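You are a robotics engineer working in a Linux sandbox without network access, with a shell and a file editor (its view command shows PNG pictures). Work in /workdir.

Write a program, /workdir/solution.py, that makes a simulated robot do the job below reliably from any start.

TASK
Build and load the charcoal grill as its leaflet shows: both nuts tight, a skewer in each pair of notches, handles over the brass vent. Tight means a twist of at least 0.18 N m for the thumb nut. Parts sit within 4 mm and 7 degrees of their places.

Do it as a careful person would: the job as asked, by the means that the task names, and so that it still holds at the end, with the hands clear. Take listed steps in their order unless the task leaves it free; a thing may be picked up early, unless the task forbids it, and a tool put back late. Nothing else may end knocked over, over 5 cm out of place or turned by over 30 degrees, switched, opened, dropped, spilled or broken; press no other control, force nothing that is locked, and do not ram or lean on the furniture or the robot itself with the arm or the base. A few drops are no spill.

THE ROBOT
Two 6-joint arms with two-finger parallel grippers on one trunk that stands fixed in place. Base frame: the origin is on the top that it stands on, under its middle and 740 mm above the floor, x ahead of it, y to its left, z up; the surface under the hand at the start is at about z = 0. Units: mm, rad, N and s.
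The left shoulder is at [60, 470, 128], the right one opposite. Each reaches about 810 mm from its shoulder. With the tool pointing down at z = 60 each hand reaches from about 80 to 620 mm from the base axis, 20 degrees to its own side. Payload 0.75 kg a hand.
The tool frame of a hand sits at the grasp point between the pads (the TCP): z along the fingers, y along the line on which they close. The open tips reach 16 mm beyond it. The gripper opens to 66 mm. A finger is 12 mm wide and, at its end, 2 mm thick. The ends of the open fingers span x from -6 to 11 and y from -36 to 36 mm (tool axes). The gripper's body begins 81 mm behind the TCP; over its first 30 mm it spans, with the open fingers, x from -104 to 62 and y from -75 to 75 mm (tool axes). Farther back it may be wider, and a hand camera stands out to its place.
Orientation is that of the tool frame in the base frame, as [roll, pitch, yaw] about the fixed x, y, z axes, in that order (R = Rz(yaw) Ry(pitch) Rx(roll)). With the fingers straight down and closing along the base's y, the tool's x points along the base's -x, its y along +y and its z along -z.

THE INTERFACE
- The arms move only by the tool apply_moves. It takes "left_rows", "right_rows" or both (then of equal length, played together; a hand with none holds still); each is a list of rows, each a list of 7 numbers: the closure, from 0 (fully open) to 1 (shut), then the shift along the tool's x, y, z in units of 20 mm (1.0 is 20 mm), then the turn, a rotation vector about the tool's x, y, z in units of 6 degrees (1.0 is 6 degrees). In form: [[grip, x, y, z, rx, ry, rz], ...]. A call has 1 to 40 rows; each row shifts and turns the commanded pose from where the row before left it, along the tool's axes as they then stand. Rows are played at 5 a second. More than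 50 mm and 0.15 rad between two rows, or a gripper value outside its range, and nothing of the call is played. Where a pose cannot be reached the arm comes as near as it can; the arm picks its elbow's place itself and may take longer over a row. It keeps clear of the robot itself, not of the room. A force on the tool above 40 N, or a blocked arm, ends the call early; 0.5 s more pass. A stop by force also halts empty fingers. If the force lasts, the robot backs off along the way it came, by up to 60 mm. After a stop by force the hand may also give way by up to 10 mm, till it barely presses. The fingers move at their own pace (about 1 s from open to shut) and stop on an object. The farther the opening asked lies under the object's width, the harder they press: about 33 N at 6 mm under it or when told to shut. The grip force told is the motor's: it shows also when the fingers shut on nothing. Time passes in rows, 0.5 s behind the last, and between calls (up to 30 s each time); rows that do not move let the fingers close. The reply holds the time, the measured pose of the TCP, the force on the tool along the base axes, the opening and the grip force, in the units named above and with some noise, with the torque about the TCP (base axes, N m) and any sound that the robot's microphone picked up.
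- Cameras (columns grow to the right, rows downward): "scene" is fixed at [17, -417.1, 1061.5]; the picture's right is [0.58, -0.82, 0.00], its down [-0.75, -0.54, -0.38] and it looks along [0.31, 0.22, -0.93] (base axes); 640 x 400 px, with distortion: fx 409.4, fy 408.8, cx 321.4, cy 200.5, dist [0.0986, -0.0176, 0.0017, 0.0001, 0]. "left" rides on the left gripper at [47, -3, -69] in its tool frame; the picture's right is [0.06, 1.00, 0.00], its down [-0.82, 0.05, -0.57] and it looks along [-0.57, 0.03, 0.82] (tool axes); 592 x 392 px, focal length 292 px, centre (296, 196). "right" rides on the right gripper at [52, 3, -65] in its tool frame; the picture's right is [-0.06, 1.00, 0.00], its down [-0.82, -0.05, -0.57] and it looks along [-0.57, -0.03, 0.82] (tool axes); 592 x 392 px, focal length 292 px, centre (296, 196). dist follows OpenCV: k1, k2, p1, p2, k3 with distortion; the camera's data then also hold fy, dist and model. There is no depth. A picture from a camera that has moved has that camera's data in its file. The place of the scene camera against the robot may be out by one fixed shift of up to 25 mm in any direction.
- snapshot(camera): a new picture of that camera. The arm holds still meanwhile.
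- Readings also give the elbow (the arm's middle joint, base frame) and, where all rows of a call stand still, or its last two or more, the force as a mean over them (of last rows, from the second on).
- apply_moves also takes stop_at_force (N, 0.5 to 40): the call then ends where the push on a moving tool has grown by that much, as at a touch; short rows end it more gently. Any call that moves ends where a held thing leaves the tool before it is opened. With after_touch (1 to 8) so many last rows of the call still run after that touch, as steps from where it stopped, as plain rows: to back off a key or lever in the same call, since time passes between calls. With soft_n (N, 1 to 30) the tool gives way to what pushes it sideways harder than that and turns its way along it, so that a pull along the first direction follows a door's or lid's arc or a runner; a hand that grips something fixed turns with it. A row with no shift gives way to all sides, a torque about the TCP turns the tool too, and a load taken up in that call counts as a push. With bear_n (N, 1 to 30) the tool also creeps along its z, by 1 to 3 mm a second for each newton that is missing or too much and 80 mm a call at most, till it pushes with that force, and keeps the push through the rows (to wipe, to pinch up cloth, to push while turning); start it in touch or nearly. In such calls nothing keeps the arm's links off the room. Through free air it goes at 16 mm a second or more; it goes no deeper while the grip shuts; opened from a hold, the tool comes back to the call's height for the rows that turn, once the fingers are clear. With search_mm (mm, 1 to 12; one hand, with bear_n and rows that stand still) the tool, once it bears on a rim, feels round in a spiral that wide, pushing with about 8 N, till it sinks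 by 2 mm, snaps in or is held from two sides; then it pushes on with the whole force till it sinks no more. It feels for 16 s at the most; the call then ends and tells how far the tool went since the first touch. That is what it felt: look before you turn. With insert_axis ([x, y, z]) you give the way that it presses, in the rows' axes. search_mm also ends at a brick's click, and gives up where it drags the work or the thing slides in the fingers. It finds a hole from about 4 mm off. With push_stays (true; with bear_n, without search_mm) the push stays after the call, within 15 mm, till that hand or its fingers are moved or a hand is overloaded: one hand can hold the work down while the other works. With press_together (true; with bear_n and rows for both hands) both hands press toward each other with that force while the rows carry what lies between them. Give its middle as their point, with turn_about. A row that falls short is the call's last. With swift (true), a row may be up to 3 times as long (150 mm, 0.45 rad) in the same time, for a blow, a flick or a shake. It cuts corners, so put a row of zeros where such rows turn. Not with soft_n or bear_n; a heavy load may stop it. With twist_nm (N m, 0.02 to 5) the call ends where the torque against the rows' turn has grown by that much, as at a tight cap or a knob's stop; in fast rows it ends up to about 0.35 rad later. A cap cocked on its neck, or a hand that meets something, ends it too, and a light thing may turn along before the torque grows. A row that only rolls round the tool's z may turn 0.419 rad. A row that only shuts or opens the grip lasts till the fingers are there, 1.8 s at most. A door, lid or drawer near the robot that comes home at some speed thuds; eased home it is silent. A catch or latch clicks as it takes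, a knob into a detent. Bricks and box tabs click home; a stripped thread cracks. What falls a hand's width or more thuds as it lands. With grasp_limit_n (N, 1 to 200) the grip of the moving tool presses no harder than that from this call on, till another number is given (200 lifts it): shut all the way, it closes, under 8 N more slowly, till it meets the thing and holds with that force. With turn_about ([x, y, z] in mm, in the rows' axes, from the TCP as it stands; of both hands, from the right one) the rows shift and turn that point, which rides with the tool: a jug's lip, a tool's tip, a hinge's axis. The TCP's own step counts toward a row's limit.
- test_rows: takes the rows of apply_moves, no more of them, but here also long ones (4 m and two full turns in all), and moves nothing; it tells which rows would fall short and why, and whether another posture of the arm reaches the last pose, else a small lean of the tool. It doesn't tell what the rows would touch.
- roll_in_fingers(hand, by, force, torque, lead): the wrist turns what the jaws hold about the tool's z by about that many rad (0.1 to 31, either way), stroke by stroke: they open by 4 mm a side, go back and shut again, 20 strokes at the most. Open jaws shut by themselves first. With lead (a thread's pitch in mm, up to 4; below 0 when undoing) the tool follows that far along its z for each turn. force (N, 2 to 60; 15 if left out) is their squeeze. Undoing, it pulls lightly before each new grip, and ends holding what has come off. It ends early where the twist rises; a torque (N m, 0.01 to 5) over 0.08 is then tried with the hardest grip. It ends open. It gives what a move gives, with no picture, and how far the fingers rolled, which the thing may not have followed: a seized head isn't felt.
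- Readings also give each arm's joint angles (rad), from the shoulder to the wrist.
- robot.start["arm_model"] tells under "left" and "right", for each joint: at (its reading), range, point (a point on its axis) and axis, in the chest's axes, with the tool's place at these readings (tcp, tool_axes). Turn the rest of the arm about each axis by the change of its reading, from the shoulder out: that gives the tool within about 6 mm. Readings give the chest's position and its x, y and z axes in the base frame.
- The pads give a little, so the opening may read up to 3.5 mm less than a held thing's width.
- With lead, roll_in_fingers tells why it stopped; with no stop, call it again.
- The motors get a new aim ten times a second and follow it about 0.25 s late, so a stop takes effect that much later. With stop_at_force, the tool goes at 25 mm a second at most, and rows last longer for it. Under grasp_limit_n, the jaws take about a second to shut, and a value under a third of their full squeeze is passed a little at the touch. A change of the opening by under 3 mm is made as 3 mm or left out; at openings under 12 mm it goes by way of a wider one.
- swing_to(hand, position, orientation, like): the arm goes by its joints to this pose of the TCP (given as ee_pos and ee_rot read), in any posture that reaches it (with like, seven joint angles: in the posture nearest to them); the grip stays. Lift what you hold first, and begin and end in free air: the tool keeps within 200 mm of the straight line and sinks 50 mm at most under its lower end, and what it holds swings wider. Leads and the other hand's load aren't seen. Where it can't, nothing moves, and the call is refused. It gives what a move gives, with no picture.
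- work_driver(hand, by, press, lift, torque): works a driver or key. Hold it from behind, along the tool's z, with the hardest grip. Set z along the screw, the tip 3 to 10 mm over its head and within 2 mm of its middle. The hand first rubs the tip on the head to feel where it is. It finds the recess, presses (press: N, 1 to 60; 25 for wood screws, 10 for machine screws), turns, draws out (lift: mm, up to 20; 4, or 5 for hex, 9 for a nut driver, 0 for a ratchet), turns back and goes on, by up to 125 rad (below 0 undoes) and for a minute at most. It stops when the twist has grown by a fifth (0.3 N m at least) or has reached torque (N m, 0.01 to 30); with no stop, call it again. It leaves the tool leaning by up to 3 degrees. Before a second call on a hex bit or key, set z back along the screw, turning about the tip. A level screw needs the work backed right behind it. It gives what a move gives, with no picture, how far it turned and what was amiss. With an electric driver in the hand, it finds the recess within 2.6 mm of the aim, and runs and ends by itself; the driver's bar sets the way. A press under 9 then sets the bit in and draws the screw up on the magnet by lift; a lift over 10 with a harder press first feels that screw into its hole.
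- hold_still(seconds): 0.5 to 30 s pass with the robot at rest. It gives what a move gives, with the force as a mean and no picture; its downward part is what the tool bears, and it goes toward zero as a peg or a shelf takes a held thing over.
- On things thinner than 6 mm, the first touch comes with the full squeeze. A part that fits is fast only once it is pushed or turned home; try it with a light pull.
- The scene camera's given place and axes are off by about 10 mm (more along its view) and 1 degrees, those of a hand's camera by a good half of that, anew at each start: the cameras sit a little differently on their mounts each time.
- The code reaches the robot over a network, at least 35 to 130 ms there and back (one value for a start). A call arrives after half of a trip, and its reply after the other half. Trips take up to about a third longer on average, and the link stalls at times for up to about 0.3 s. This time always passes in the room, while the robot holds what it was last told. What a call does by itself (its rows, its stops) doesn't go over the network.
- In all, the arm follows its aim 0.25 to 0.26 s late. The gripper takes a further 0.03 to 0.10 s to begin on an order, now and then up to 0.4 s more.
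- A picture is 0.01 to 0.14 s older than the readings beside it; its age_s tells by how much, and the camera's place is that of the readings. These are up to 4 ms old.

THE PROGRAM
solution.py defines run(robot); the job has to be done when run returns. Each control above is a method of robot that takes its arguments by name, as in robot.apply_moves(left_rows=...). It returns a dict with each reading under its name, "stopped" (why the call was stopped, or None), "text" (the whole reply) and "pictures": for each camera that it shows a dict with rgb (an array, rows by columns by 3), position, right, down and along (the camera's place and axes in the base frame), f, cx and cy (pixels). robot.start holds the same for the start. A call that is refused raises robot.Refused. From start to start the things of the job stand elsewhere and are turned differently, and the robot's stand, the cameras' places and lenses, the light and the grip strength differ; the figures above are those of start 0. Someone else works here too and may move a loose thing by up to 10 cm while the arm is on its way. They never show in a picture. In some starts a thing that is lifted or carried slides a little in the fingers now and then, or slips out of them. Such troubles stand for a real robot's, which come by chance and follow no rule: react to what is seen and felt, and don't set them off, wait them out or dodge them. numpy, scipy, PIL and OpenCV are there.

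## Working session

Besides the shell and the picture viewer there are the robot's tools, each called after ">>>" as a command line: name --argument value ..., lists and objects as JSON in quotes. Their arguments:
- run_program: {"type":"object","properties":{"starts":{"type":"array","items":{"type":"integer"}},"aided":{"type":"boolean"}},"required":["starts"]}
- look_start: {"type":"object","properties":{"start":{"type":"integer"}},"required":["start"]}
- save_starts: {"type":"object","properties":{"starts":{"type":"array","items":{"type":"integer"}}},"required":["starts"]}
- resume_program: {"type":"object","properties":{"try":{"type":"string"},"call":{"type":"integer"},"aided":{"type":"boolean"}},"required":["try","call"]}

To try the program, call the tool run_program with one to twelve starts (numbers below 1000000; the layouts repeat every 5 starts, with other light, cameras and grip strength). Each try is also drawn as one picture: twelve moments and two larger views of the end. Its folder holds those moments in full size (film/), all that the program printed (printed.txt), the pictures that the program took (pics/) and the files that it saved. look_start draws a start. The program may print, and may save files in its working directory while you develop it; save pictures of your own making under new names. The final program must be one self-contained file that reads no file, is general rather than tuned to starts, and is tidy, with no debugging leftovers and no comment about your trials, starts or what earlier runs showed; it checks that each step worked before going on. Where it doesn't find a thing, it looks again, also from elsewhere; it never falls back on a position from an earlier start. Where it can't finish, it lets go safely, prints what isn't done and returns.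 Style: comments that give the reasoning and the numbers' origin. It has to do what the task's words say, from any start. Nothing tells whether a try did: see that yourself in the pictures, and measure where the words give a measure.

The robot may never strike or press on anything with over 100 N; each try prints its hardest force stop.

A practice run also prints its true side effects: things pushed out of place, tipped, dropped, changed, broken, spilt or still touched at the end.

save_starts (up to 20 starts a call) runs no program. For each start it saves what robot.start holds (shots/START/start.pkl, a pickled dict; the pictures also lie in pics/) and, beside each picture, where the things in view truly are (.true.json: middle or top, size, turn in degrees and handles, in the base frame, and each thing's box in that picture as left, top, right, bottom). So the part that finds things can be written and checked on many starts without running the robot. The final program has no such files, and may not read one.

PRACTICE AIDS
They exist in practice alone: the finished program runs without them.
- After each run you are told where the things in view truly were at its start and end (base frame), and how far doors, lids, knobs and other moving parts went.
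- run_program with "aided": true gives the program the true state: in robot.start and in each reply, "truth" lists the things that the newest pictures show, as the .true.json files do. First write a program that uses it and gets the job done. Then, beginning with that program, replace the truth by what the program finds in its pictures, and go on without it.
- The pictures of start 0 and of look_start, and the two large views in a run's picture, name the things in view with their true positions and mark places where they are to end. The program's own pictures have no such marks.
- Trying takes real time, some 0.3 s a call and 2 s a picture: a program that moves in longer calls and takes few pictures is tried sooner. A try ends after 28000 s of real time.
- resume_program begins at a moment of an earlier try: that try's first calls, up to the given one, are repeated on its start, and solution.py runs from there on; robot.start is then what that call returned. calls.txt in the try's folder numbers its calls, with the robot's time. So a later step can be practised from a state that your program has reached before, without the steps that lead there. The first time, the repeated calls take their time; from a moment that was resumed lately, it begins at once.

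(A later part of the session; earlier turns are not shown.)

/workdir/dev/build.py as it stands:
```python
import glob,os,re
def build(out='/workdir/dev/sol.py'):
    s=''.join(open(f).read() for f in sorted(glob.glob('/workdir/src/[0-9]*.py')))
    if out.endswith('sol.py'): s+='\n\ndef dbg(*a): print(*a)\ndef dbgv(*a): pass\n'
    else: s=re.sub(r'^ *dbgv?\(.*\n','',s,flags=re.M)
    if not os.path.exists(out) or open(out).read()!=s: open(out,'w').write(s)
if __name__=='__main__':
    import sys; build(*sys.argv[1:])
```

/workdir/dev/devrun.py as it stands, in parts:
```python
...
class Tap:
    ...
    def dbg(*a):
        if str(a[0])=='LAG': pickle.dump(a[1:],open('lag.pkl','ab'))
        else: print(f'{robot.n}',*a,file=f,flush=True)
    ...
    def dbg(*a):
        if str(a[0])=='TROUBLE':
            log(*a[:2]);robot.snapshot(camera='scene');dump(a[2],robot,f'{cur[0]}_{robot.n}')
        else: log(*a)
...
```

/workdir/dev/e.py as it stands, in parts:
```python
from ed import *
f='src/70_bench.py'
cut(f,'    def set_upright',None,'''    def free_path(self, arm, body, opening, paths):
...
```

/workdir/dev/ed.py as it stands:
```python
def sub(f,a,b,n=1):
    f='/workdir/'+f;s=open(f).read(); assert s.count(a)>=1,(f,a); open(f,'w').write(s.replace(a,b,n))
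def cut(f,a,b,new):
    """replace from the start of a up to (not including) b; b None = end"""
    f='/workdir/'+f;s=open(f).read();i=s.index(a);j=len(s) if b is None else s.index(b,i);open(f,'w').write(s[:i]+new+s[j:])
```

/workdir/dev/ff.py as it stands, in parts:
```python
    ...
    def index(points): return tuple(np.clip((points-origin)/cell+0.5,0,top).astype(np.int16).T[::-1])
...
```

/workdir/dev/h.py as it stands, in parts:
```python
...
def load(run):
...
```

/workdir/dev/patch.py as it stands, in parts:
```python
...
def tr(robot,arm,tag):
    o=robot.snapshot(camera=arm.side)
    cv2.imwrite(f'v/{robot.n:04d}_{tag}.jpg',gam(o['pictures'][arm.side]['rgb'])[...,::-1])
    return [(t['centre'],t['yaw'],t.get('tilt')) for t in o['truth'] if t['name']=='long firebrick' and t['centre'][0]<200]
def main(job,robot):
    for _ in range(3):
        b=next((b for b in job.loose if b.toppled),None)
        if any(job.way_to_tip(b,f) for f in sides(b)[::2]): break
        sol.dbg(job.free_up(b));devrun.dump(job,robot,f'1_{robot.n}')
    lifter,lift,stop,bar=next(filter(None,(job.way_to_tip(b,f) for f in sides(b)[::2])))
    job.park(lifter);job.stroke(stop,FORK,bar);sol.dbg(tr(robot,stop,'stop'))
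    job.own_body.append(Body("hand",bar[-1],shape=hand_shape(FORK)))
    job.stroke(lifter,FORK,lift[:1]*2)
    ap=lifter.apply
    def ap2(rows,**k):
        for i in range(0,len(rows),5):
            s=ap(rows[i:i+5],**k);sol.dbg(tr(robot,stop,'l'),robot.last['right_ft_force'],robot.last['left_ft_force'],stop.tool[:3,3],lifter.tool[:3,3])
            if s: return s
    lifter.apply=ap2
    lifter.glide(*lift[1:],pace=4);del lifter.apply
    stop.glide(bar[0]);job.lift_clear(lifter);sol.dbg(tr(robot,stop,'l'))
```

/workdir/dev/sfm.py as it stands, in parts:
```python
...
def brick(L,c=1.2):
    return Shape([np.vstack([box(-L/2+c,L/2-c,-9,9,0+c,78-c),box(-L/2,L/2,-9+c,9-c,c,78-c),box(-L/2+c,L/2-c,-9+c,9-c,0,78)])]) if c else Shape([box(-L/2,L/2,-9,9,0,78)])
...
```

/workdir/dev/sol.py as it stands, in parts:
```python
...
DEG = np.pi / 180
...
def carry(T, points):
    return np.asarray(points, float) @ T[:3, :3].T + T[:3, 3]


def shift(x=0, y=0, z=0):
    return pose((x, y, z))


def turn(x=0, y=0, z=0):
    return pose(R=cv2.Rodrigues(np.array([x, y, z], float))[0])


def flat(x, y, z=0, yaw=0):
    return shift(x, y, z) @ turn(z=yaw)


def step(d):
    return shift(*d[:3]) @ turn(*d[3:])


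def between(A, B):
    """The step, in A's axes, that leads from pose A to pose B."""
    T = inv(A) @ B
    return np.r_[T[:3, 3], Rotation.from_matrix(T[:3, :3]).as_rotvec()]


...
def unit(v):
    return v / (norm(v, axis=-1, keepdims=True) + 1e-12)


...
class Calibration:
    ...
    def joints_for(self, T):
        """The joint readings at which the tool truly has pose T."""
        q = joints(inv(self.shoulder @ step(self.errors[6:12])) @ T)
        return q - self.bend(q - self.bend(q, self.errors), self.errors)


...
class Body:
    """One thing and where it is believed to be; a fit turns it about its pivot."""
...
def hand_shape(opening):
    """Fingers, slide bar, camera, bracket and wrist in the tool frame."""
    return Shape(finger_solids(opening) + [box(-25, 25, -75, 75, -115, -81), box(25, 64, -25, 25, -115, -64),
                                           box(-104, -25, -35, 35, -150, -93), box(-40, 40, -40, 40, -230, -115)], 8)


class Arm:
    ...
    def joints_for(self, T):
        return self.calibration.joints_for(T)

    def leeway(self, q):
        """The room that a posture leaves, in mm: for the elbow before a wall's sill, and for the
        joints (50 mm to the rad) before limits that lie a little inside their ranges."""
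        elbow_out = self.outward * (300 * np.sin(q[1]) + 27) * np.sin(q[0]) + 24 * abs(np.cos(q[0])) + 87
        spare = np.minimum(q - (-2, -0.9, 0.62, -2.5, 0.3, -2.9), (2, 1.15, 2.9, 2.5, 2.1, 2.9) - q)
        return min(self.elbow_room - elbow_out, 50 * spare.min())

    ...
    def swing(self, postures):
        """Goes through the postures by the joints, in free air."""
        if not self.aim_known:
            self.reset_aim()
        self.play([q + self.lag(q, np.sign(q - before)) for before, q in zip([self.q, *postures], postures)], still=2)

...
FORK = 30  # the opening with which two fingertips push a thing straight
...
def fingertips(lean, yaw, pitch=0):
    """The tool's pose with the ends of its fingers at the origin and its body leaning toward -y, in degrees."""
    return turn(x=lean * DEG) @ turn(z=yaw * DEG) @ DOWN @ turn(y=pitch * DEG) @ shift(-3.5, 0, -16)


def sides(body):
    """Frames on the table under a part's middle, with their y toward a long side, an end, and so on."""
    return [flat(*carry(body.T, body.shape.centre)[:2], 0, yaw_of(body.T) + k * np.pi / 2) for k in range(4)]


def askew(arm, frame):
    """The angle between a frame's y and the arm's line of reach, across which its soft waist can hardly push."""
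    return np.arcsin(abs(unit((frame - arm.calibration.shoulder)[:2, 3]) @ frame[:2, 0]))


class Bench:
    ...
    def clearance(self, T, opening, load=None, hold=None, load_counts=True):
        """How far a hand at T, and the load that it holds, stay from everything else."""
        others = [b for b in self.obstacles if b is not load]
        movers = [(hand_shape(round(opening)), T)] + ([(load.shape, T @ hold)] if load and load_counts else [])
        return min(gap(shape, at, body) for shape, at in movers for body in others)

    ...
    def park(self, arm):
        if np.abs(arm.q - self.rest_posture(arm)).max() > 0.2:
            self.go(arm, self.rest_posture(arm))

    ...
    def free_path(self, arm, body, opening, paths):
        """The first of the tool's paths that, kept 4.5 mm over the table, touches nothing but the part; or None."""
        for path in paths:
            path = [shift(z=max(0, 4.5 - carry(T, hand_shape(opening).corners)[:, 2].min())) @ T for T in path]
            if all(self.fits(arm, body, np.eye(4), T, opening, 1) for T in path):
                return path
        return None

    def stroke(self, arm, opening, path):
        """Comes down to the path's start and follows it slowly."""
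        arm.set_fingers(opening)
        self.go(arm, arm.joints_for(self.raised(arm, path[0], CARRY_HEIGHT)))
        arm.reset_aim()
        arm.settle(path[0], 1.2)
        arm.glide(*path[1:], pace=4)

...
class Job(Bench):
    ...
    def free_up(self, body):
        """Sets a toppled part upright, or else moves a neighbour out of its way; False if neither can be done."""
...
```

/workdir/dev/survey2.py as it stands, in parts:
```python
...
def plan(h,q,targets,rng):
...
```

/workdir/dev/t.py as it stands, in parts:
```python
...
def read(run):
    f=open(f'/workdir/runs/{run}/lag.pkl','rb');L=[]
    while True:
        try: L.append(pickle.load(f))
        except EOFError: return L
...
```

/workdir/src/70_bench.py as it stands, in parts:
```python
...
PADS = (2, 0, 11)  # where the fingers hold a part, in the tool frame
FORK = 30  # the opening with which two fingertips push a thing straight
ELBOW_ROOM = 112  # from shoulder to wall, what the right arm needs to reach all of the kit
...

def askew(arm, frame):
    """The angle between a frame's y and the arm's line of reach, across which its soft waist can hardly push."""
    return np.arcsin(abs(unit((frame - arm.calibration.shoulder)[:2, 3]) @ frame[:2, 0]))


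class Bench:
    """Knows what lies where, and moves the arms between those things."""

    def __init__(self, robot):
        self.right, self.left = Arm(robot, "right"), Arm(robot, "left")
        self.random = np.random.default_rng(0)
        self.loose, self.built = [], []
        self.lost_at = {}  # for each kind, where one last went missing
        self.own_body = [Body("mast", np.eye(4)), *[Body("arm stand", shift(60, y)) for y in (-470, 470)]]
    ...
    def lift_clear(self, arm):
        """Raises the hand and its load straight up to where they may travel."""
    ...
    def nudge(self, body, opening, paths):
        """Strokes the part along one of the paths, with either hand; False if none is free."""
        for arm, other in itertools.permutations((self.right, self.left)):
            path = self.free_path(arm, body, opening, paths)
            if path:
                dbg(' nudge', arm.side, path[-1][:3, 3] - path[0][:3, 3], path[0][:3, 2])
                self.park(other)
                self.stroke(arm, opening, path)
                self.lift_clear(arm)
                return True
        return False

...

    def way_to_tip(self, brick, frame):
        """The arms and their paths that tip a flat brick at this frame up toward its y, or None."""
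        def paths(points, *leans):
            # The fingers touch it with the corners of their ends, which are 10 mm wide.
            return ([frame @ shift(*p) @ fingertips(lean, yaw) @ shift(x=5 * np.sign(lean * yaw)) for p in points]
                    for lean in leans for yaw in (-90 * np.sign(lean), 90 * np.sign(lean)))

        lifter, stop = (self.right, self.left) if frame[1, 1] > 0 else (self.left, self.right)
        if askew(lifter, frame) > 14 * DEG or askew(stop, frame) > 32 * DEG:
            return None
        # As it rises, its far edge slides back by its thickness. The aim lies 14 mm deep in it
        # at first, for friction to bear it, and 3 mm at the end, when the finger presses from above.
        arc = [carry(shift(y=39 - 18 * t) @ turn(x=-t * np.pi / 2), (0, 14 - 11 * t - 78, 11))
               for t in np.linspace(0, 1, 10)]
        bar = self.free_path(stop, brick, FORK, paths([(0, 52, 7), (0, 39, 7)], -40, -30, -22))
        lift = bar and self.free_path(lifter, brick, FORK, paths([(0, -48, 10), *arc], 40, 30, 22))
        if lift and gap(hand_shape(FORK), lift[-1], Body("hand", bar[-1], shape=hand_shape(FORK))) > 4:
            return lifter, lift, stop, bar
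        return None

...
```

```bash
cd /workdir/dev; cat > t1.py <<'E'
from h import *
for st in ('1_200','1_224','1_247'):
    job,k,n=pickle.load(open(f'/workdir/runs/060_start47/state{st}.pkl','rb'))
    b=next(b for b in job.loose if b.toppled)
    for frame in sides(b)[::2]:
        lifter, stop = (job.right, job.left) if frame[1, 1] > 0 else (job.left, job.right)
        print(st,lifter.side,askew(lifter,frame)/DEG,askew(stop,frame)/DEG)
        for arm,ps,leans in ((stop,[(0,52,11),(0,39,11)],(-40,-30,-22)),(lifter,[(0,-48,11),(0,32,75)],(40,30,22))):
            out=[]
            for lean in leans:
                for yaw in (-90*np.sign(lean),90*np.sign(lean)):
                    Ts=[frame @ shift(*p) @ fingertips(lean, yaw) @ shift(x=5 * np.sign(lean * yaw)) for p in ps]
                    out.append((lean,int(yaw),round(min(arm.leeway(arm.joints_for(T)) for T in Ts)),round(min(job.clearance(T,FORK,b,load_counts=False) for T in Ts)),bool(job.free_path(arm,b,FORK,[Ts]))))
            print('  ',arm.side,out)
E
python t1.py
```

```text
1_200 left 5.069811738817963 32.502331136522464
   right [(-40, 90, 12, -13, False), (-40, -90, 12, -14, False), (-30, 90, 14, -10, False), (-30, -90, 15, -11, False), (-22, 90, 19, -10, False), (-22, -90, 19, -10, False)]
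   left [(40, -90, -10, -5, False), (40, 90, -11, -10, False), (30, -90, -6, 0, False), (30, 90, -5, -5, False), (22, -90, -8, 5, False), (22, 90, 5, 1, True)]
1_200 right 32.50233113652246 5.069811738817957
   left [(-40, 90, -10, -10, False), (-40, -90, -11, -11, False), (-30, 90, -7, 0, False), (-30, -90, -6, -8, False), (-22, 90, -4, 2, False), (-22, -90, 5, -1, False)]
   right [(40, -90, 13, -12, False), (40, 90, 13, -11, False), (30, -90, 14, -6, False), (30, 90, 15, -9, False), (22, -90, 19, -9, False), (22, 90, 20, -9, False)]
1_224 right 11.329116321011073 3.139165256018298
   left [(-40, 90, -11, -2, False), (-40, -90, -12, -2, False), (-30, 90, -7, 1, False), (-30, -90, -6, 4, False), (-22, 90, -3, 8, False), (-22, -90, 5, 14, True)]
   right [(40, -90, -5, 2, False), (40, 90, -5, 5, False), (30, -90, 0, 12, False), (30, 90, 1, 15, True), (22, -90, 4, 15, True), (22, 90, 10, 15, True)]
1_224 left 3.139165256018306 11.329116321011066
   right [(-40, 90, -5, 2, False), (-40, -90, -6, 4, False), (-30, 90, 0, 12, False), (-30, -90, 1, 15, True), (-22, 90, 9, 17, True), (-22, -90, 10, 18, True)]
   left [(40, -90, -11, -2, False), (40, 90, -12, -2, False), (30, -90, -7, 1, False), (30, 90, -6, 7, False), (22, -90, -6, 11, False), (22, 90, 5, 15, True)]
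1_247 right 9.833394405393546 26.8270325621493
   left [(-40, 90, 7, -10, False), (-40, -90, 7, -10, False), (-30, 90, 5, -9, False), (-30, -90, 5, -9, False), (-22, 90, 9, -9, False), (-22, -90, 9, -13, False)]
   right [(40, -90, -7, -6, False), (40, 90, -6, -10, False), (30, -90, 2, -2, False), (30, 90, 4, -9, False), (22, -90, -2, -2, False), (22, 90, 14, -4, False)]
1_247 left 26.827032562149316 9.833394405393564
   right [(-40, 90, -7, -6, False), (-40, -90, -6, -10, False), (-30, 90, 3, -2, False), (-30, -90, 4, -9, False), (-22, 90, 3, -2, False), (-22, -90, 14, -4, False)]
   left [(40, -90, 7, -10, False), (40, 90, 8, -9, False), (30, -90, 6, -9, False), (30, 90, 6, -9, False), (22, -90, 9, -8, False), (22, 90, 9, -10, False)]
```

```bash
cd /workdir/dev; echo "060_start47 1_224" > resume.txt; python - <<'E'
s=open('/workdir/dev/patch.py').read()
i=s.index('    for _ in range(3):');j=s.index('    lifter,lift')
s=s[:i]+'''    b=next((b for b in job.loose if b.toppled),None)
    g=sol.gap;sol.gap=lambda s,T,b: 30 if b.kind=='hand' else g(s,T,b)
'''+s[j:]
s=s.replace("    job.park(lifter)","    sol.gap=g;gs=[g(hand_shape(FORK),T,Body('hand',bar[-1],shape=hand_shape(FORK))) for T in lift];sol.dbg(lifter.side,lift[0][2],bar[0][2],np.round(gs));lift=[T for T,x in zip(lift,gs) if x>4]\n    job.park(lifter)")
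open('/workdir/dev/patch.py','w').write(s)
E
```

```text
(no output)
```

>>> resume_program --try "060_start47" --call 224 --aided true

```text
start 47: the program ran to its end; ended at 601 s after 8 calls; force stops 0; side effects: grill side1 is still touched; picture: runs/061_start47/film.png
truly, at the start (base frame, mm): grill case middle [270.0, -140.0, 53.0], turned -98.0 degrees; long firebrick middle [256.0, 42.0, 39.0], turned 2.0 degrees; long firebrick middle [233.0, 103.0, 39.0], turned -13.0 degrees; long firebrick middle [447.0, 46.0, 39.0], turned 1.0 degrees; long firebrick middle [407.0, 100.0, 39.0], turned -6.0 degrees; short firebrick middle [231.0, 153.0, 39.0], turned -11.0 degrees; short firebrick middle [346.0, 173.0, 39.0], turned -23.0 degrees; fire grate middle [459.0, -471.0, 9.0], turned -86.0 degrees; charcoal log middle [497.0, -20.0, 13.0], turned 13.0 degrees; charcoal log middle [484.0, -153.0, 13.0], turned 9.0 degrees; charcoal log middle [489.0, -242.0, 13.0], turned -12.0 degrees; brick clamp middle [194.0, 246.0, 14.0], turned -117.0 degrees; brick clamp middle [589.0, 129.0, 14.0], turned -58.0 degrees; skewer rest middle [382.0, -159.0, 10.0], turned -97.0 degrees; skewer rest middle [437.0, -166.0, 10.0], turned -90.0 degrees; tuna skewer middle [276.0, -363.0, 15.0], turned -89.0 degrees
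truly, at the end (base frame, mm): grill case middle [270.0, -140.0, 53.0], turned -98.0 degrees; long firebrick middle [315.0, -200.0, 55.0], turned 82.0 degrees; long firebrick middle [124.0, 21.0, 9.0], turned 4.0 degrees; long firebrick middle [447.0, 46.0, 39.0], turned 1.0 degrees; long firebrick middle [407.0, 100.0, 39.0], turned -6.0 degrees; short firebrick middle [231.0, 153.0, 39.0], turned -11.0 degrees; short firebrick middle [346.0, 173.0, 39.0], turned -23.0 degrees; fire grate middle [459.0, -471.0, 9.0], turned -86.0 degrees; charcoal log middle [497.0, -20.0, 13.0], turned 13.0 degrees; charcoal log middle [484.0, -153.0, 13.0], turned 9.0 degrees; charcoal log middle [489.0, -242.0, 13.0], turned -12.0 degrees; brick clamp middle [194.0, 246.0, 14.0], turned -117.0 degrees; brick clamp middle [589.0, 129.0, 14.0], turned -58.0 degrees; skewer rest middle [382.0, -159.0, 10.0], turned -97.0 degrees; skewer rest middle [437.0, -166.0, 10.0], turned -90.0 degrees; tuna skewer middle [276.0, -363.0, 15.0], turned -89.0 degrees
```

```bash
cd /workdir; cut -c1-150 runs/061_start47/dbg.txt | grep -v glide
```

```text
224 right [-0.5  0.  -0.9 23.1] [-0.4 -0.  -0.9 22.5] [  2. -17. -15. -12.  -8.  -9.  -5.  -4.  -5.  -9. -13.]
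231 [([124.0, 21.0, 9.0], 4.0, 90)]
232 Traceback (most recent call last):
  File "/workdir/dev/devrun.py", line 63, in run
    if hasattr(patch,'main'): return patch.main(job,robot)
                                     ~~~~~~~~~~^^^^^^^^^^^
  File "/workdir/dev/patch.py", line 14, in main
    job.stroke(lifter,FORK,lift[:1]*2)
    ~~~~~~~~~~^^^^^^^^^^^^^^^^^^^^^^^^
  File "/workdir/dev/sol.py", line 1485, in stroke
    self.go(arm, arm.joints_for(self.raised(arm, path[0], CARRY_HEIGHT)))
                                                 ~~~~^^^
IndexError: list index out of range
```

```bash
cd /workdir/dev; python - <<'E'
s=open('/workdir/dev/patch.py').read()
s=s[:s.index('def main')]+'''def plan(job,b):
    frame=max(sides(b),key=lambda F:F[1,1]);P={}
    for arm,s in ((job.right,1),(job.left,-1)):
        arc=[carry(shift(x=-53)@turn(y=-t*np.pi/2),(96,-s*(39-13),9)) for t in np.linspace(0,1,31)]
        for lean,yaw in itertools.product((27,24),(-60,-120,-45,-135)):
            tip=fingertips(s*lean,s*yaw)@shift(x=-5)
            path=[frame@shift(*p)@tip for p in [(43,-s*50,9),(43,-s*39,9),(43,-s*33,9),*arc]]
            lw=min(arm.leeway(arm.joints_for(T)) for T in path);cl=min(job.clearance(T,0,b,load_counts=False) for T in path[::4])
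            sol.dbg(arm.side,lean,yaw,round(lw),round(cl),carry(path[0],hand_shape(0).corners)[:,2].min())
            if lw>-3 and cl>0: P.setdefault(arm,path)
    sol.dbg(gap(hand_shape(0),P[job.right][5],Body('h',P[job.left][5],shape=hand_shape(0))))
    return P
def main(job,robot):
    b=next((b for b in job.loose if b.toppled),None)
    P=plan(job,b);job.park(job.left)
    for arm,path in P.items():
        job.stroke(arm,0,path[:2]);job.own_body.append(Body("hand",path[1],shape=hand_shape(0)))
    for k in range(2,len(path)):
        for arm in P: arm.swing([arm.joints_for(P[arm][k])])
        if k%3==0: sol.dbg(k,tr(robot,job.left,'l'),robot.last['right_ft_force'],robot.last['left_ft_force'],*[(a.tool-P[a][k])[:3,3] for a in P])
if __name__=='__main__':
    job,k,n=pickle.load(open(f'/workdir/runs/060_start47/state1_224.pkl','rb'));plan(job,next(b for b in job.loose if b.toppled))
'''
open('/workdir/dev/patch.py','w').write(s)
E
python patch.py
```

```text
right 27 -60 6 -3 4.7278340666829415
right 27 -120 -13 -11 4.7278340666829415
right 27 -45 6 0 5.308272748958819
right 27 -135 -12 -11 5.308272748958819
right 24 -60 9 -7 5.17250486215668
right 24 -120 -13 -17 5.172504862156682
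right 24 -45 10 -4 5.6925282575265665
right 24 -135 -6 -17 5.6925282575265665
left 27 -60 -1 -2 4.7278340666829415
left 27 -120 -13 -7 4.7278340666829415
left 27 -45 -1 -2 5.308272748958819
left 27 -135 -2 -7 5.308272748958819
left 24 -60 2 3 5.17250486215668
left 24 -120 -8 -4 5.172504862156682
left 24 -45 3 3 5.6925282575265665
left 24 -135 2 -4 5.6925282575265665
15.586633846953838
```

```bash
cd /workdir/dev; sed -i 's/shift(x=-53)@turn(y=-t\*np.pi\/2),(96,/shift(x=53-70*t)@turn(y=t*np.pi\/2),(-96,/; s/(43,-s/(-43,-s/g' patch.py; python patch.py | tail -9
```

```text
left 27 -60 -3 15 4.7278340666829415
left 27 -120 -3 11 4.7278340666829415
left 27 -45 -3 12 5.308272748958819
left 27 -135 -3 6 5.308272748958819
left 24 -60 1 12 5.17250486215668
left 24 -120 1 6 5.172504862156682
left 24 -45 1 11 5.6925282575265665
left 24 -135 1 3 5.6925282575265665
24.586324594336887
```

>>> resume_program --try "060_start47" --call 224 --aided true

```text
start 47: the program ran to its end; ended at 618 s after 14 calls; force stops 1, the hardest at 44 N; side effects: grill side1 is still touched; picture: runs/062_start47/film.png
truly, at the start (base frame, mm): grill case middle [270.0, -140.0, 53.0], turned -98.0 degrees; long firebrick middle [256.0, 42.0, 39.0], turned 2.0 degrees; long firebrick middle [233.0, 103.0, 39.0], turned -13.0 degrees; long firebrick middle [447.0, 46.0, 39.0], turned 1.0 degrees; long firebrick middle [407.0, 100.0, 39.0], turned -6.0 degrees; short firebrick middle [231.0, 153.0, 39.0], turned -11.0 degrees; short firebrick middle [346.0, 173.0, 39.0], turned -23.0 degrees; fire grate middle [459.0, -471.0, 9.0], turned -86.0 degrees; charcoal log middle [497.0, -20.0, 13.0], turned 13.0 degrees; charcoal log middle [484.0, -153.0,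 13.0], turned 9.0 degrees; charcoal log middle [489.0, -242.0, 13.0], turned -12.0 degrees; brick clamp middle [194.0, 246.0, 14.0], turned -117.0 degrees; brick clamp middle [589.0, 129.0, 14.0], turned -58.0 degrees; skewer rest middle [382.0, -159.0, 10.0], turned -97.0 degrees; skewer rest middle [437.0, -166.0, 10.0], turned -90.0 degrees; tuna skewer middle [276.0, -363.0, 15.0], turned -89.0 degrees
truly, at the end (base frame, mm): grill case middle [270.0, -140.0, 53.0], turned -98.0 degrees; long firebrick middle [315.0, -200.0, 55.0], turned 82.0 degrees; long firebrick middle [124.0, 22.0, 9.0], turned 4.0 degrees; long firebrick middle [447.0, 46.0, 39.0], turned 1.0 degrees; long firebrick middle [407.0, 100.0, 39.0], turned -6.0 degrees; short firebrick middle [231.0, 153.0, 39.0], turned -11.0 degrees; short firebrick middle [346.0, 173.0, 39.0], turned -23.0 degrees; fire grate middle [459.0, -471.0, 9.0], turned -86.0 degrees; charcoal log middle [497.0, -20.0, 13.0], turned 13.0 degrees; charcoal log middle [484.0, -153.0, 13.0], turned 9.0 degrees; charcoal log middle [489.0, -242.0, 13.0], turned -12.0 degrees; brick clamp middle [194.0, 246.0, 14.0], turned -117.0 degrees; brick clamp middle [589.0, 129.0, 14.0], turned -58.0 degrees; skewer rest middle [382.0, -159.0, 10.0], turned -97.0 degrees; skewer rest middle [437.0, -166.0, 10.0], turned -90.0 degrees; tuna skewer middle [276.0, -363.0, 15.0], turned -89.0 degrees
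```

```bash
cd /workdir; cut -c1-150 runs/062_start47/dbg.txt | grep -v glide | tail -n +17
```

```text
224 24.586324594336887
238 !! apply_moves ['stops so far: 1, the hardest at 44 N', 'stopped in row 3 (left hand): the force on the tool passed its limit at 44 N (the reading
238 Traceback (most recent call last):
  File "/workdir/dev/devrun.py", line 63, in run
    if hasattr(patch,'main'): return patch.main(job,robot)
                                     ~~~~~~~~~~^^^^^^^^^^^
  File "/workdir/dev/patch.py", line 25, in main
    for arm in P: arm.swing([arm.joints_for(P[arm][k])])
                  ~~~~~~~~~^^^^^^^^^^^^^^^^^^^^^^^^^^^^^
  File "/workdir/dev/sol.py", line 990, in swing
    self.play([q + self.lag(q, np.sign(q - before)) for before, q in zip([self.q, *postures], postures)], still=2)
    ~~~~~~~~~^^^^^^^^^^^^^^^^^^^^^^^^^^^^^^^^^^^^^^^^^^^^^^^^^^^^^^^^^^^^^^^^^^^^^^^^^^^^^^^^^^^^^^^^^^^^^^^^^^^^^
  File "/workdir/dev/sol.py", line 965, in play
    raise Trouble(f"the {self.side} arm was {stopped}")
sol.Trouble: the left arm was stopped in row 3 (left hand): the force on the tool passed its limit at 44 N (the readings are from after the stop); the
```

```bash
cd /workdir; tail -n +18 runs/062_start47/dbg.txt | head -12 | cut -c1-600; grep -h "stopped in row" runs/056*/dbg.txt | head -2 | cut -c1-500; python -c "
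import pickle;s=pickle.load(open('shots/0/start.pkl','rb'));print([j['range'] for j in s['arm_model']['left']['joints']] if 'joints' in s['arm_model']['left'] else s['arm_model']['left'])"
```

```text
228    glide [-0.9 -0.2 -0.8] [ 0.3 -0.1  0.2] [-0.8 -2.4  1.4 -6.1 -3.7  2.1] [ 1.  1.  1.  1. -1. -1.]
229    glide [ 0.2 -1.3 -0.6] [ 0.2 -0.2  0.1] [ 1.4  0.4 -1.5 -2.2 -4.2  2.3] [ 1.  1. -1. -1.  1.  1.]
233    glide [ 0.5  0.9 -1. ] [ 0.2 -0.1 -0. ] [-1.2 -1.3 -1.1  0.6 -1.6 -0.9] [ 0.  1.  1.  1. -1. -1.]
234    glide [-0.1  0.5 -0.8] [ 0.3 -0.1  0.1] [ 1.3 -1.9  1.2 -6.  -4.6  5.5] [ 1.  1. -1. -1.  1.  1.]
238 !! apply_moves ['stops so far: 1, the hardest at 44 N', 'stopped in row 3 (left hand): the force on the tool passed its limit at 44 N (the readings are from after the stop); the commanded pose is now the measured one']
238 Traceback (most recent call last):
  File "/workdir/dev/devrun.py", line 63, in run
    if hasattr(patch,'main'): return patch.main(job,robot)
                                     ~~~~~~~~~~^^^^^^^^^^^
  File "/workdir/dev/patch.py", line 25, in main
    for arm in P: arm.swing([arm.joints_for(P[arm][k])])
                  ~~~~~~~~~^^^^^^^^^^^^^^^^^^^^^^^^^^^^^
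185 !! apply_moves ['stops so far: 1, the hardest at 48 N', 'stopped in row 6 (left hand): the force on the tool passed its limit at 48 N (the readings are from after the stop); the commanded pose is now the measured one']
sol.Trouble: the left arm was stopped in row 6 (left hand): the force on the tool passed its limit at 48 N (the readings are from after the stop); the commanded pose is now the measured one
{'at': [0.9814, 0.81978, 0.0, 0.25621, -0.00017, 2.06822, 0.97494], 'range': [[-3.05433, 3.05433], [-1.81514, 1.22173], [0.0, 0.0], [0.03491, 3.10669], [-3.05433, 3.05433], [-1.8326, 2.19911], [-3.05433, 3.05433]], 'point': [[60.0, 470.0, -48.0], [60.0, 470.0, 0.0], [60.0, 470.0, 0.0], [204.5, 253.9, 161.2], [302.3, 107.6, 256.2], [351.2, 34.4, 303.7], [351.1, 34.7, 198.9]], 'axis': [[0.0, 0.0, -1.0], [0.8313, 0.5559, 0.0], [0.0, 0.0, 0.0], [0.8313, 0.5559, 0.0], [-0.4892, 0.7316, -0.4748], [0.8312, 0.5559, 0.0001], [0.0014, -0.0024, 1.0]], 'slides': [False, False, False, False, False, False, False], 'tcp': [351.0, 34.9, 103.9], 'tool_axes': [[-1.0, 0.0056, 0.0006], [0.0056, 1.0, 0.0024], [-0.0006, 0.0024, -1.0]]}
```

```bash
cd /workdir/dev; sed -i 's/(39-13)/(39-6)/; s/-s\*33/-s*36/; s/k%3==0/k%3==0 or k<6/' patch.py
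```

```text
(no output)
```

>>> resume_program --try "060_start47" --call 224 --aided true

```text
start 47: the program ran to its end; ended at 698 s after 89 calls; force stops 0; side effects: grill side1 is still touched; picture: runs/063_start47/film.png
truly, at the start (base frame, mm): grill case middle [270.0, -140.0, 53.0], turned -98.0 degrees; long firebrick middle [256.0, 42.0, 39.0], turned 2.0 degrees; long firebrick middle [233.0, 103.0, 39.0], turned -13.0 degrees; long firebrick middle [447.0, 46.0, 39.0], turned 1.0 degrees; long firebrick middle [407.0, 100.0, 39.0], turned -6.0 degrees; short firebrick middle [231.0, 153.0, 39.0], turned -11.0 degrees; short firebrick middle [346.0, 173.0, 39.0], turned -23.0 degrees; fire grate middle [459.0, -471.0, 9.0], turned -86.0 degrees; charcoal log middle [497.0, -20.0, 13.0], turned 13.0 degrees; charcoal log middle [484.0, -153.0, 13.0], turned 9.0 degrees; charcoal log middle [489.0, -242.0, 13.0], turned -12.0 degrees; brick clamp middle [194.0, 246.0, 14.0], turned -117.0 degrees; brick clamp middle [589.0, 129.0, 14.0], turned -58.0 degrees; skewer rest middle [382.0, -159.0, 10.0], turned -97.0 degrees; skewer rest middle [437.0, -166.0, 10.0], turned -90.0 degrees; tuna skewer middle [276.0, -363.0, 15.0], turned -89.0 degrees
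truly, at the end (base frame, mm): grill case middle [270.0, -140.0, 53.0], turned -98.0 degrees; long firebrick middle [315.0, -200.0, 55.0], turned 82.0 degrees; long firebrick middle [134.0, 27.0, 53.0], turned 23.0 degrees; long firebrick middle [447.0, 46.0, 39.0], turned 1.0 degrees; long firebrick middle [407.0, 100.0, 39.0], turned -6.0 degrees; short firebrick middle [231.0, 153.0, 39.0], turned -11.0 degrees; fire grate middle [459.0, -471.0, 9.0], turned -86.0 degrees; charcoal log middle [497.0, -20.0, 13.0], turned 13.0 degrees; charcoal log middle [484.0, -153.0, 13.0], turned 9.0 degrees; charcoal log middle [489.0, -242.0, 13.0], turned -12.0 degrees; brick clamp middle [194.0, 246.0, 14.0], turned -117.0 degrees; brick clamp middle [589.0, 129.0, 14.0], turned -58.0 degrees; skewer rest middle [382.0, -159.0, 10.0], turned -97.0 degrees; skewer rest middle [437.0, -166.0, 10.0], turned -90.0 degrees; tuna skewer middle [276.0, -363.0, 15.0], turned -89.0 degrees; tuna skewer middle [276.0, -408.0, 15.0], turned -89.0 degrees
```

```bash
cd /workdir; cut -c1-150 runs/063_start47/dbg.txt | grep -v glide | tail -n +17
```

```text
224 30.0
238 2 [([124.0, 22.0, 9.0], 4.0, 90)] [-0.1, -10.2, 3.4] [-1.1, 13.0, 4.4] [ 1.  -3.3 -2.3] [-0.4  3.7 -3. ]
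241 3 [([124.0, 21.0, 9.0], 4.0, 90)] [-0.4, -16.7, 5.8] [-1.2, 23.4, 10.7] [ 0.6 -6.  -4.1] [-0.7  6.4 -3. ]
244 4 [([124.0, 21.0, 10.0], 5.0, 90)] [0.4, -6.5, -4.2] [0.2, 6.5, -5.5] [ 2.8 -7.5 -8.6] [ 0.1  5.4 -5.1]
247 5 [([122.0, 22.0, 14.0], 6.0, 90)] [1.9, -7.1, -4.8] [-0.3, 6.5, -5.0] [ 4.  -6.5 -5.7] [-0.8  5.8 -4.5]
250 6 [([121.0, 23.0, 16.0], 7.0, 90)] [0.9, -8.1, -5.0] [-1.0, 6.6, -6.0] [ 4.5 -6.6 -6.9] [-1.6  5.7 -5.2]
257 TRUTH differs long brick [118.  23.  23.] yaw 8.0 tilt 90 15
257 9 [([118.0, 23.0, 23.0], 8.0, 90)] [1.4, -6.5, -4.3] [-0.9, 7.6, -5.9] [ 5.1 -6.4 -6.3] [-2.1  5.3 -6. ]
264 TRUTH differs long brick [117.  23.  29.] yaw 8.0 tilt 90 21
264 12 [([117.0, 23.0, 29.0], 8.0, 90)] [1.6, -8.5, -5.0] [-1.2, 7.7, -6.5] [ 5.4 -6.3 -6.8] [-2.   5.3 -6.6]
271 TRUTH differs long brick [116.  27.  36.] yaw 13.0 tilt 90 29
271 15 [([116.0, 27.0, 36.0], 13.0, 90)] [1.9, -7.3, -3.7] [-2.5, 8.3, -5.9] [ 5.4 -5.1 -5.3] [-4.8  6.1 -6.4]
278 TRUTH differs long brick [117.  26.  41.] yaw 12.0 tilt 90 34
278 18 [([117.0, 26.0, 41.0], 12.0, 90)] [2.6, -7.7, -4.7] [-2.0, 6.5, -5.8] [ 3.3 -6.3 -6.6] [-4.8  6.  -6.6]
285 TRUTH differs long brick [118.  25.  45.] yaw 14.0 tilt 90 37
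285 21 [([118.0, 25.0, 45.0], 14.0, 90)] [2.2, -9.8, -5.3] [-3.3, 6.7, -3.1] [ 4.1 -7.  -6.5] [-5.8  4.5 -5.2]
292 TRUTH differs long brick [121.  29.  48.] yaw 20.0 tilt 90 41
292 24 [([121.0, 29.0, 48.0], 20.0, 90)] [3.7, -7.7, -3.5] [-3.6, 8.8, -4.3] [ 8.5 -5.  -4.8] [-9.   4.4 -6. ]
299 TRUTH differs long brick [125.  28.  50.] yaw 21.0 tilt 90 43
299 27 [([125.0, 28.0, 50.0], 21.0, 90)] [2.7, -10.5, -3.7] [-3.8, 8.4, -4.6] [10.6 -5.2 -4.9] [-10.    3.5  -5.4]
306 TRUTH differs long brick [129.  27.  52.] yaw 22.0 tilt 90 45
306 30 [([129.0, 27.0, 52.0], 22.0, 90)] [2.0, -14.0, -0.5] [-4.8, 8.8, -3.5] [11.1 -5.2 -3.6] [-10.3   3.   -3.6]
313 TRUTH differs long brick [134.  27.  53.] yaw 23.0 tilt 90 48
313 33 [([134.0, 27.0, 53.0], 23.0, 90)] [1.7, -14.1, -0.5] [-5.8, 13.5, 1.8] [11.8 -5.  -3.9] [-11.1   2.6  -3. ]
```

```bash
cd /workdir/dev; cat > e1.py <<'E'
from ed import *
cut('src/70_bench.py','''def askew(arm, frame):''','''class Bench:''','')
cut('src/70_bench.py','''    def way_to_tip(self''',None,'''    def way_to_raise(self, brick, frame):
        """Each arm's path to an end of a flat brick at this frame, and up with its -y side; or None."""
        if abs(frame[0, 0]) > 0.25:  # the arms' soft waists let them press only toward each other
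            return None
        paths = {}
        for arm in (self.right, self.left):
            end = arm.outward * np.sign(frame[1, 0])
            # An aim 6 mm deep in each end gives about 10 N. The brick is lifted till it hangs, and set down.
            way = [(11, -29, 9), (0, -29, 9), (-3, -29, 9), *np.linspace((-6, -29, 9), (-6, 0, 74), 18),
                   (-6, 0, 71), (-6, 0, 68), (-3, 0, 67), (2, 0, 67), (11, 0, 67)]
            paths[arm] = self.free_path(arm, brick, 0, (
                [frame @ flat(end * (brick.shape.high[0] + out), y, z, end * np.pi / 2) @ fingertips(lean, yaw)
                 @ shift(x=-5) for out, y, z in way] for lean in (27, 24) for yaw in (-60, -120, -45, -135)))
            if not paths[arm]:
                return None
        return paths

    def stand_up(self, brick):
        """A flat brick is too wide for the jaws, so it is pinched between both hands and swings upright."""
        paths = next(filter(None, (self.way_to_raise(brick, frame) for frame in sides(brick)[::2])), None)
        if not paths:
            return self.shove(brick)
        self.park(self.left)
        for arm, path in paths.items():
            self.stroke(arm, 0, path[:2])
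        along, leads = sides(brick)[0][:3, 0], np.zeros((2, 3))
        for poses in list(zip(*paths.values()))[2:]:
            for arm, T, lead in zip(paths, poses, leads):
                arm.swing([arm.joints_for(shift(*lead.clip(-20, 20)) @ T)])
                miss = (T - arm.tool)[:3, 3]
                lead += (miss - miss @ along * along) / 2
                dbg('  pinch', arm.side, miss, lead, arm.robot.last[arm.side + '_ft_force'])
        for arm in paths:
            self.lift_clear(arm)
        return True

    def shove(self, brick):
        """Pushes a flat brick, straight or in a curve, to where both hands get at it, or nearer to that."""
        def remoteness(T):
            return np.hypot(norm(T[:2, 3] - (130, 50)), 100 * np.arcsin(abs(T[0, 0])))

        options, frames = [], sides(brick)
        for (frame, half), veer in itertools.product(zip(frames, (39, brick.shape.high[0]) * 2), (0, 4, -4, 8, -8)):
            way = [frame @ shift(y=-6), frame]
            for _ in range(6):
                way = way + [way[-1] @ turn(z=veer * DEG) @ flat(0, 25, 0, veer * DEG)]
                move = way[-1] @ inv(frame)
                if any(gap(brick.shape, move @ brick.T, b) < 0 for b in self.obstacles if b is not brick):
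                    break
                done = any(self.way_to_raise(brick, move @ F) for F in frames[::2])
                if done or remoteness(move @ frames[0]) < remoteness(frames[0]) - 10:
                    options.append((not done, remoteness(move @ frames[0]), [
                        [T @ shift(0, -half - 7, 6) @ fingertips(lean, yaw) @ turn(x=tilt * DEG) for T in way]
                        for tilt in (0, 12, -12) for lean in (10, 0, 25, 40) for yaw in (90, -90)]))
        return any(self.nudge(brick, FORK, paths) for *_, paths in sorted(options, key=lambda option: option[:2]))
''')
sub('src/70_bench.py','FORK = 30','FORK = 44')
E
python e1.py; cat mc.sh; cat mc.py 2>/dev/null || ls
```

```text
cd /workdir/dev; timeout 560 python mc.py "[20,21,22]" > o1.txt 2>&1 & timeout 560 python mc.py "[23,24]" > o2.txt 2>&1; wait; cat o1.txt o2.txt
"""Monte Carlo: can a flat brick be stood up?"""
from fake import *
Bench.check=lambda *a:0;Bench.measure_hold=lambda *a:0
def scenario(st,k,moved,side,rng):
    r,job=make(st);job.lost_at={}
    def nearest(kind): return min((b for b in job.loose if b.kind==kind),key=lambda b:norm(b.T[:2,3]-(60,-300)))
    def build(j):
        b=nearest(STEPS[j][0]);job.loose.remove(b);job.built.append(b);b.T=job.case.T@STEPS[j][1]
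    for j in range(k): build(j)
    kind=r.kind=STEPS[k][0];b=nearest(kind)
    if moved: job.relocate(b,job.grips_for(b,STEPS[k][1]))
    job.loose.remove(b)
    for _ in range(30):
        T=b.T@flat(rng.normal(0,6),side*rng.uniform(25,60),9,rng.normal(0,.15))@turn(x=np.pi/2)@shift(z=-39)
        if all(gap(b.shape,T,o)>0 for o in job.obstacles): break
    else: return 'x'
    last=3 if k<4 else 5
    for j in range(k,last): build(j)
    b.T=T;job.loose.append(b);out=[]
    def lose(b):
        l=[l for l in LOG if l[0] in(' nudge',' tipping')][-1]
        if l[0]==' nudge': b.T=shift(*(l[2]-6*unit(l[2]))*(1,1,0))@b.T
        else: b.T=sides(b)[0]
    job.lose=lose;LOG.clear();t=time.process_time()
    try: job.fetch(*STEPS[last]);e='+'
    except Trouble as x: e=f'-{carry(b.T,b.shape.centre)[:2].round()}{yaw_of(b.T)/DEG%180:.0f}{str(x)[:12]}'
    return ''.join({' nudge':'n',' tipping':'T',' spot':'r'}.get(l[0],'') for l in LOG)+e+f'{time.process_time()-t:.0f}'
rng=np.random.default_rng(0)
for st in eval(sys.argv[1]):
    for moved in(0,1): print(st,moved,*[scenario(st,k,moved,s,rng) for k in range(6) for s in(1,-1)],flush=True)
```

```bash
cd /workdir/dev; python - <<'E'
from ed import *
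sub('src/70_bench.py',"""        self.park(self.left)
        for arm, path in paths.items():""","""        dbg(' tipping', [p[0][2, :3] for p in paths.values()])
        self.park(self.left)
        for arm, path in paths.items():""")
sub('src/70_bench.py',"""path[-1][:3, 3] - path[0][:3, 3], path[0][:3, 2])""","""path[-1][:3, 3] - path[0][:3, 3], path[0][:3, 2], between(np.eye(4), path[-1] @ inv(path[1])))""")
sub('src/70_bench.py',"""arm.robot.last[arm.side + '_ft_force'])""","""getattr(arm.robot, 'last', {}).get(arm.side + '_ft_force'))""")
sub('dev/mc.py',"b.T=shift(*(l[2]-6*unit(l[2]))*(1,1,0))@b.T","b.T=step(l[4])@b.T")
E
bash mc.sh
```

```text
20 0 x x nnnT+5 x x x nnnnnT+17 x x nT+4 nnnT+5 x
20 1 nnnnT+8 x x nnT+5 x nrnnT+9 x nnT+5 nT+3 x x nn-[176.  13.]109no hand gets5
21 0 x -[186.  -8.]11no hand gets3 nT+3 nT+4 rnnT+9 x x nr-[467.  91.]166the fingers 3 x nT+4 nT+3 nnT+11
21 1 nnT+6 x x nT+2 nT+3 x x nT+5 nT+4 x x nT+3
22 0 x x nrnT+9 x x x nnnT+8 x nT+3 x nT+4 nT+3
22 1 nT+3 x x nnT+6 nnrnrT+21 x x nnT+5 x nT+4 x nT+5
23 0 x nT+4 x nT+4 x x x nrr-[281.  54.]31no hand gets26 nT+3 x -[394. 222.]164the fingers 2 nT+3
23 1 x nT+3 nnT+6 x nnT+4 x nT+3 x x nnnT+9 nT+4 x
24 0 nnT+6 x nT+3 nT+3 x x nrrnrr-[340.  19.]107no hand gets23 x nT+4 nT+3 nnT+3 nT+3
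24 1 x nT+3 x nT+3 nT+4 x x nT+3 x nT+6 x nT+5
```

```bash
cd /workdir/dev; echo "053_start47 1_153" > resume.txt; cat > patch.py <<'E'
from h import *
def main(job,robot):
    for _ in range(5):
        b=next((b for b in job.loose if b.toppled),None)
        if not b: break
        sol.dbg('result',job.free_up(b))
E
```

```text
(no output)
```

>>> resume_program --try "053_start47" --call 153 --aided true

```text
start 47: the program ran to its end; ended at 672 s after 121 calls; force stops 0; side effects: none; picture: runs/064_start47/film.png
truly, at the start (base frame, mm): grill case middle [270.0, -140.0, 53.0], turned -98.0 degrees; long firebrick middle [256.0, 42.0, 39.0], turned 2.0 degrees; long firebrick middle [233.0, 103.0, 39.0], turned -13.0 degrees; long firebrick middle [447.0, 46.0, 39.0], turned 1.0 degrees; long firebrick middle [407.0, 100.0, 39.0], turned -6.0 degrees; short firebrick middle [231.0, 153.0, 39.0], turned -11.0 degrees; short firebrick middle [346.0, 173.0, 39.0], turned -23.0 degrees; fire grate middle [459.0, -471.0, 9.0], turned -86.0 degrees; charcoal log middle [497.0, -20.0, 13.0], turned 13.0 degrees; charcoal log middle [484.0, -153.0, 13.0], turned 9.0 degrees; charcoal log middle [489.0, -242.0, 13.0], turned -12.0 degrees; brick clamp middle [194.0, 246.0, 14.0], turned -117.0 degrees; brick clamp middle [589.0, 129.0, 14.0], turned -58.0 degrees; skewer rest middle [382.0, -159.0, 10.0], turned -97.0 degrees; skewer rest middle [437.0, -166.0, 10.0], turned -90.0 degrees; tuna skewer middle [276.0, -363.0, 15.0], turned -89.0 degrees
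truly, at the end (base frame, mm): grill case middle [270.0, -140.0, 53.0], turned -98.0 degrees; long firebrick middle [315.0, -200.0, 55.0], turned 82.0 degrees; long firebrick middle [157.0, 47.0, 39.0], turned 84.0 degrees; short firebrick middle [231.0, 153.0, 39.0], turned -11.0 degrees; short firebrick middle [346.0, 173.0, 39.0], turned -23.0 degrees; fire grate middle [459.0, -471.0, 9.0], turned -86.0 degrees; charcoal log middle [484.0, -153.0, 13.0], turned 9.0 degrees; charcoal log middle [489.0, -242.0, 13.0], turned -12.0 degrees; brick clamp middle [194.0, 246.0, 14.0], turned -117.0 degrees; brick clamp middle [589.0, 129.0, 14.0], turned -58.0 degrees; skewer rest middle [382.0, -159.0, 10.0], turned -97.0 degrees; skewer rest middle [437.0, -166.0, 10.0], turned -90.0 degrees; tuna skewer middle [276.0, -363.0, 15.0], turned -89.0 degrees; tuna skewer middle [276.0, -408.0, 15.0], turned -89.0 degrees; tuna skewer middle [277.0, -453.0, 15.0], turned -89.0 degrees; tuna skewer middle [278.0, -499.0, 15.0], turned -89.0 degrees
```

```bash
cd /workdir; cut -c1-150 runs/064_start47/dbg.txt | grep -v glide | awk '!/pinch/ || (++n%6<2)'
```

```text
153  nudge right [-101.4  -68.9    0. ] [-0.1  0.2 -1. ] [ 111.1 -229.    -0.    -0.    -0.     1.1]
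165 TRUTH differs long brick [139. -51.   9.] yaw 80.0 tilt 90 234
171 searching ['long brick'] [184.4  45.9   9. ]
171 long brick [(0.05, 0.18), (0.1, 0.16), (0.06, 0.14), (0.05, 0.13), (0.05, 0.12)]
179 searching ['long brick'] [184.4  45.9   9. ]
179 long brick [(0.08, 0.14), (0.07, 0.13), (0.06, 0.13), (0.12, 0.12)]
179 fallen long brick 0.8730587802504319 [(array([135.5, -52.2,   8.8]), array([  1.1, 100. ,   0.3]))]
179 result True
179  nudge right [ 18.2 104.4   0. ] [ 0.   0.2 -1. ] [17.2 98.5 -0.   0.   0.   0. ]
190 TRUTH differs long brick [157.  47.   9.] yaw 80.0 tilt 90 253
196 searching ['long brick'] [135.5 -52.2   8.8]
196 long brick [(0.08, 0.16), (0.18, 0.13), (0.16, 0.13)]
204 searching ['long brick'] [135.5 -52.2   8.8]
204 long brick [(0.1, 0.19), (0.13, 0.16), (0.14, 0.15), (0.12, 0.14)]
204 fallen long brick 0.9489666429788894 [(array([152.4,  46.6,   8.2]), array([ -2.3, 100. ,   1.4]))]
204 result True
204  tipping [array([ 0.4,  0.2, -0.9]), array([ 0.3, -0.3, -0.9])]
215   pinch right [0.1 3.6 2.7] [-0.2  0.   1.3] [-2.2, -9.8, 1.0]
220   pinch left [-0.9 -6.4  2.9] [-2.3  0.4  3.6] [0.9, 8.5, -5.9]
221   pinch right [0.2 7.  1.9] [-0.1  0.   7. ] [-0.6, -7.3, -5.0]
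226   pinch left [-1.2 -7.1  0.9] [-0.3  0.1  6. ] [1.1, 8.9, -5.6]
227   pinch right [1.9 6.1 1.3] [ 0.  -0.   8.2] [-2.9, -9.4, -5.6]
232   pinch left [-1.4 -6.7 -0.2] [-0.9  0.2  5.5] [2.3, 8.7, -2.3]
233   pinch right [0.4 6.7 0.7] [-0.2  0.   8.3] [-0.9, -11.0, -5.5]
238   pinch left [-2.1 -6.9 -0.3] [-1.5  0.3  5.6] [1.3, 9.9, -6.0]
239   pinch right [1.  5.9 0.3] [-0.4  0.1  8. ] [-2.5, -10.4, -4.3]
244   pinch left [-1.  -6.9 -0.5] [-2.   0.3  5.7] [1.1, 8.4, -5.0]
245   pinch right [0.1 7.2 1. ] [-0.3  0.1  7.8] [-1.5, -9.9, -4.8]
250   pinch left [-1.7 -7.9  1. ] [-2.9  0.5  6.1] [2.0, 9.4, -6.2]
251   pinch right [ 0.9  6.1 -1.5] [-0.6  0.1  7.1] [-1.5, -8.0, -6.0]
256   pinch left [-6.2 -8.6 -1. ] [-7.2  1.2  3.6] [3.2, 9.2, 6.5]
257   pinch right [-0.   4.  -0.3] [ 0.1 -0.   4.9] [0.3, 1.7, -1.4]
262   pinch left [ 3.4 -0.8 -0.7] [-1.1  0.2  1.3] [1.6, -4.9, -2.2]
268 TRUTH differs long brick [157.  47.  39.] yaw 84.0 tilt 0 251
274 searching ['long brick'] [152.4  46.6   8.2]
274 long brick [(0.94, 0.59), (0.44, 0.44), (0.32, 0.41), (0.3, 0.35), (0.24, 0.34)]
274 found long brick [152.8  46.5   0. ] 84.21945565586931
274 result True
```

```bash
cd /workdir; cp -r src src_bak6; cd dev; echo "051_start45 14_990" > resume.txt; echo "LAST=16" > patch.py
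```

```text
(no output)
```

>>> resume_program --try "051_start45" --call 990 --aided true

```text
start 45: the program ran to its end; ended at 2489 s after 141 calls; force stops 0; side effects: none; picture: runs/065_start45/film.png
truly, at the start (base frame, mm): grill case middle [248.0, -140.0, 53.0], turned -90.0 degrees; long firebrick middle [273.0, 31.0, 39.0], turned 4.0 degrees; long firebrick middle [275.0, 89.0, 39.0], turned -18.0 degrees; long firebrick middle [412.0, 37.0, 39.0], turned -14.0 degrees; long firebrick middle [407.0, 101.0, 39.0], turned -6.0 degrees; short firebrick middle [211.0, 144.0, 39.0], turned 6.0 degrees; short firebrick middle [367.0, 154.0, 39.0], turned -2.0 degrees; fire grate middle [491.0, -469.0, 9.0], turned -76.0 degrees; charcoal log middle [483.0, -41.0, 13.0], turned 0.0 degrees; charcoal log middle [383.0, -89.0, 13.0], turned -1.0 degrees; charcoal log middle [482.0, -241.0, 13.0], turned 0.0 degrees; brick clamp middle [262.0, 220.0, 14.0], turned -80.0 degrees; brick clamp middle [425.0, 244.0, 14.0], turned -118.0 degrees; skewer rest middle [339.0, -194.0, 10.0], turned -91.0 degrees; skewer rest middle [437.0, -115.0, 10.0], turned -94.0 degrees; tuna skewer middle [254.0, -392.0, 15.0], turned -65.0 degrees
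truly, at the end (base frame, mm): grill case middle [247.0, -140.0, 53.0], turned -90.0 degrees; long firebrick middle [301.0, -194.0, 55.0], turned 90.0 degrees; long firebrick middle [301.0, -86.0, 55.0], turned -90.0 degrees; long firebrick middle [194.0, -194.0, 55.0], turned 90.0 degrees; long firebrick middle [195.0, -85.0, 55.0], turned -90.0 degrees; short firebrick middle [248.0, -237.0, 55.0], turned -180.0 degrees; short firebrick middle [248.0, -42.0, 55.0], turned 0.0 degrees; fire grate middle [248.0, -140.0, 49.0], turned -90.0 degrees; charcoal log middle [247.0, -140.0, 60.0], turned -90.0 degrees; charcoal log middle [247.0, -193.0, 60.0], turned -90.0 degrees; brick clamp middle [247.0, -249.0, 95.0], turned -90.0 degrees; brick clamp middle [249.0, -30.0, 95.0], turned 90.0 degrees; skewer rest middle [339.0, -200.0, 7.0], turned -91.0 degrees; skewer rest middle [302.0, -140.0, 107.0], turned -90.0 degrees; tuna skewer middle [254.0, -392.0, 15.0], turned -65.0 degrees; tuna skewer middle [274.0, -433.0, 15.0], turned -65.0 degrees
Trouble: a rest was not where it had been.
Trouble: no hand gets a grip on the rest.
Trouble: no hand gets a grip on the rest.
Trouble: no hand gets a grip on the rest.
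Trouble: no hand gets a grip on the rest.
Trouble: no hand gets a grip on the rest.
Trouble: no hand gets a grip on the rest.
Trouble: no hand gets a grip on the rest.
```

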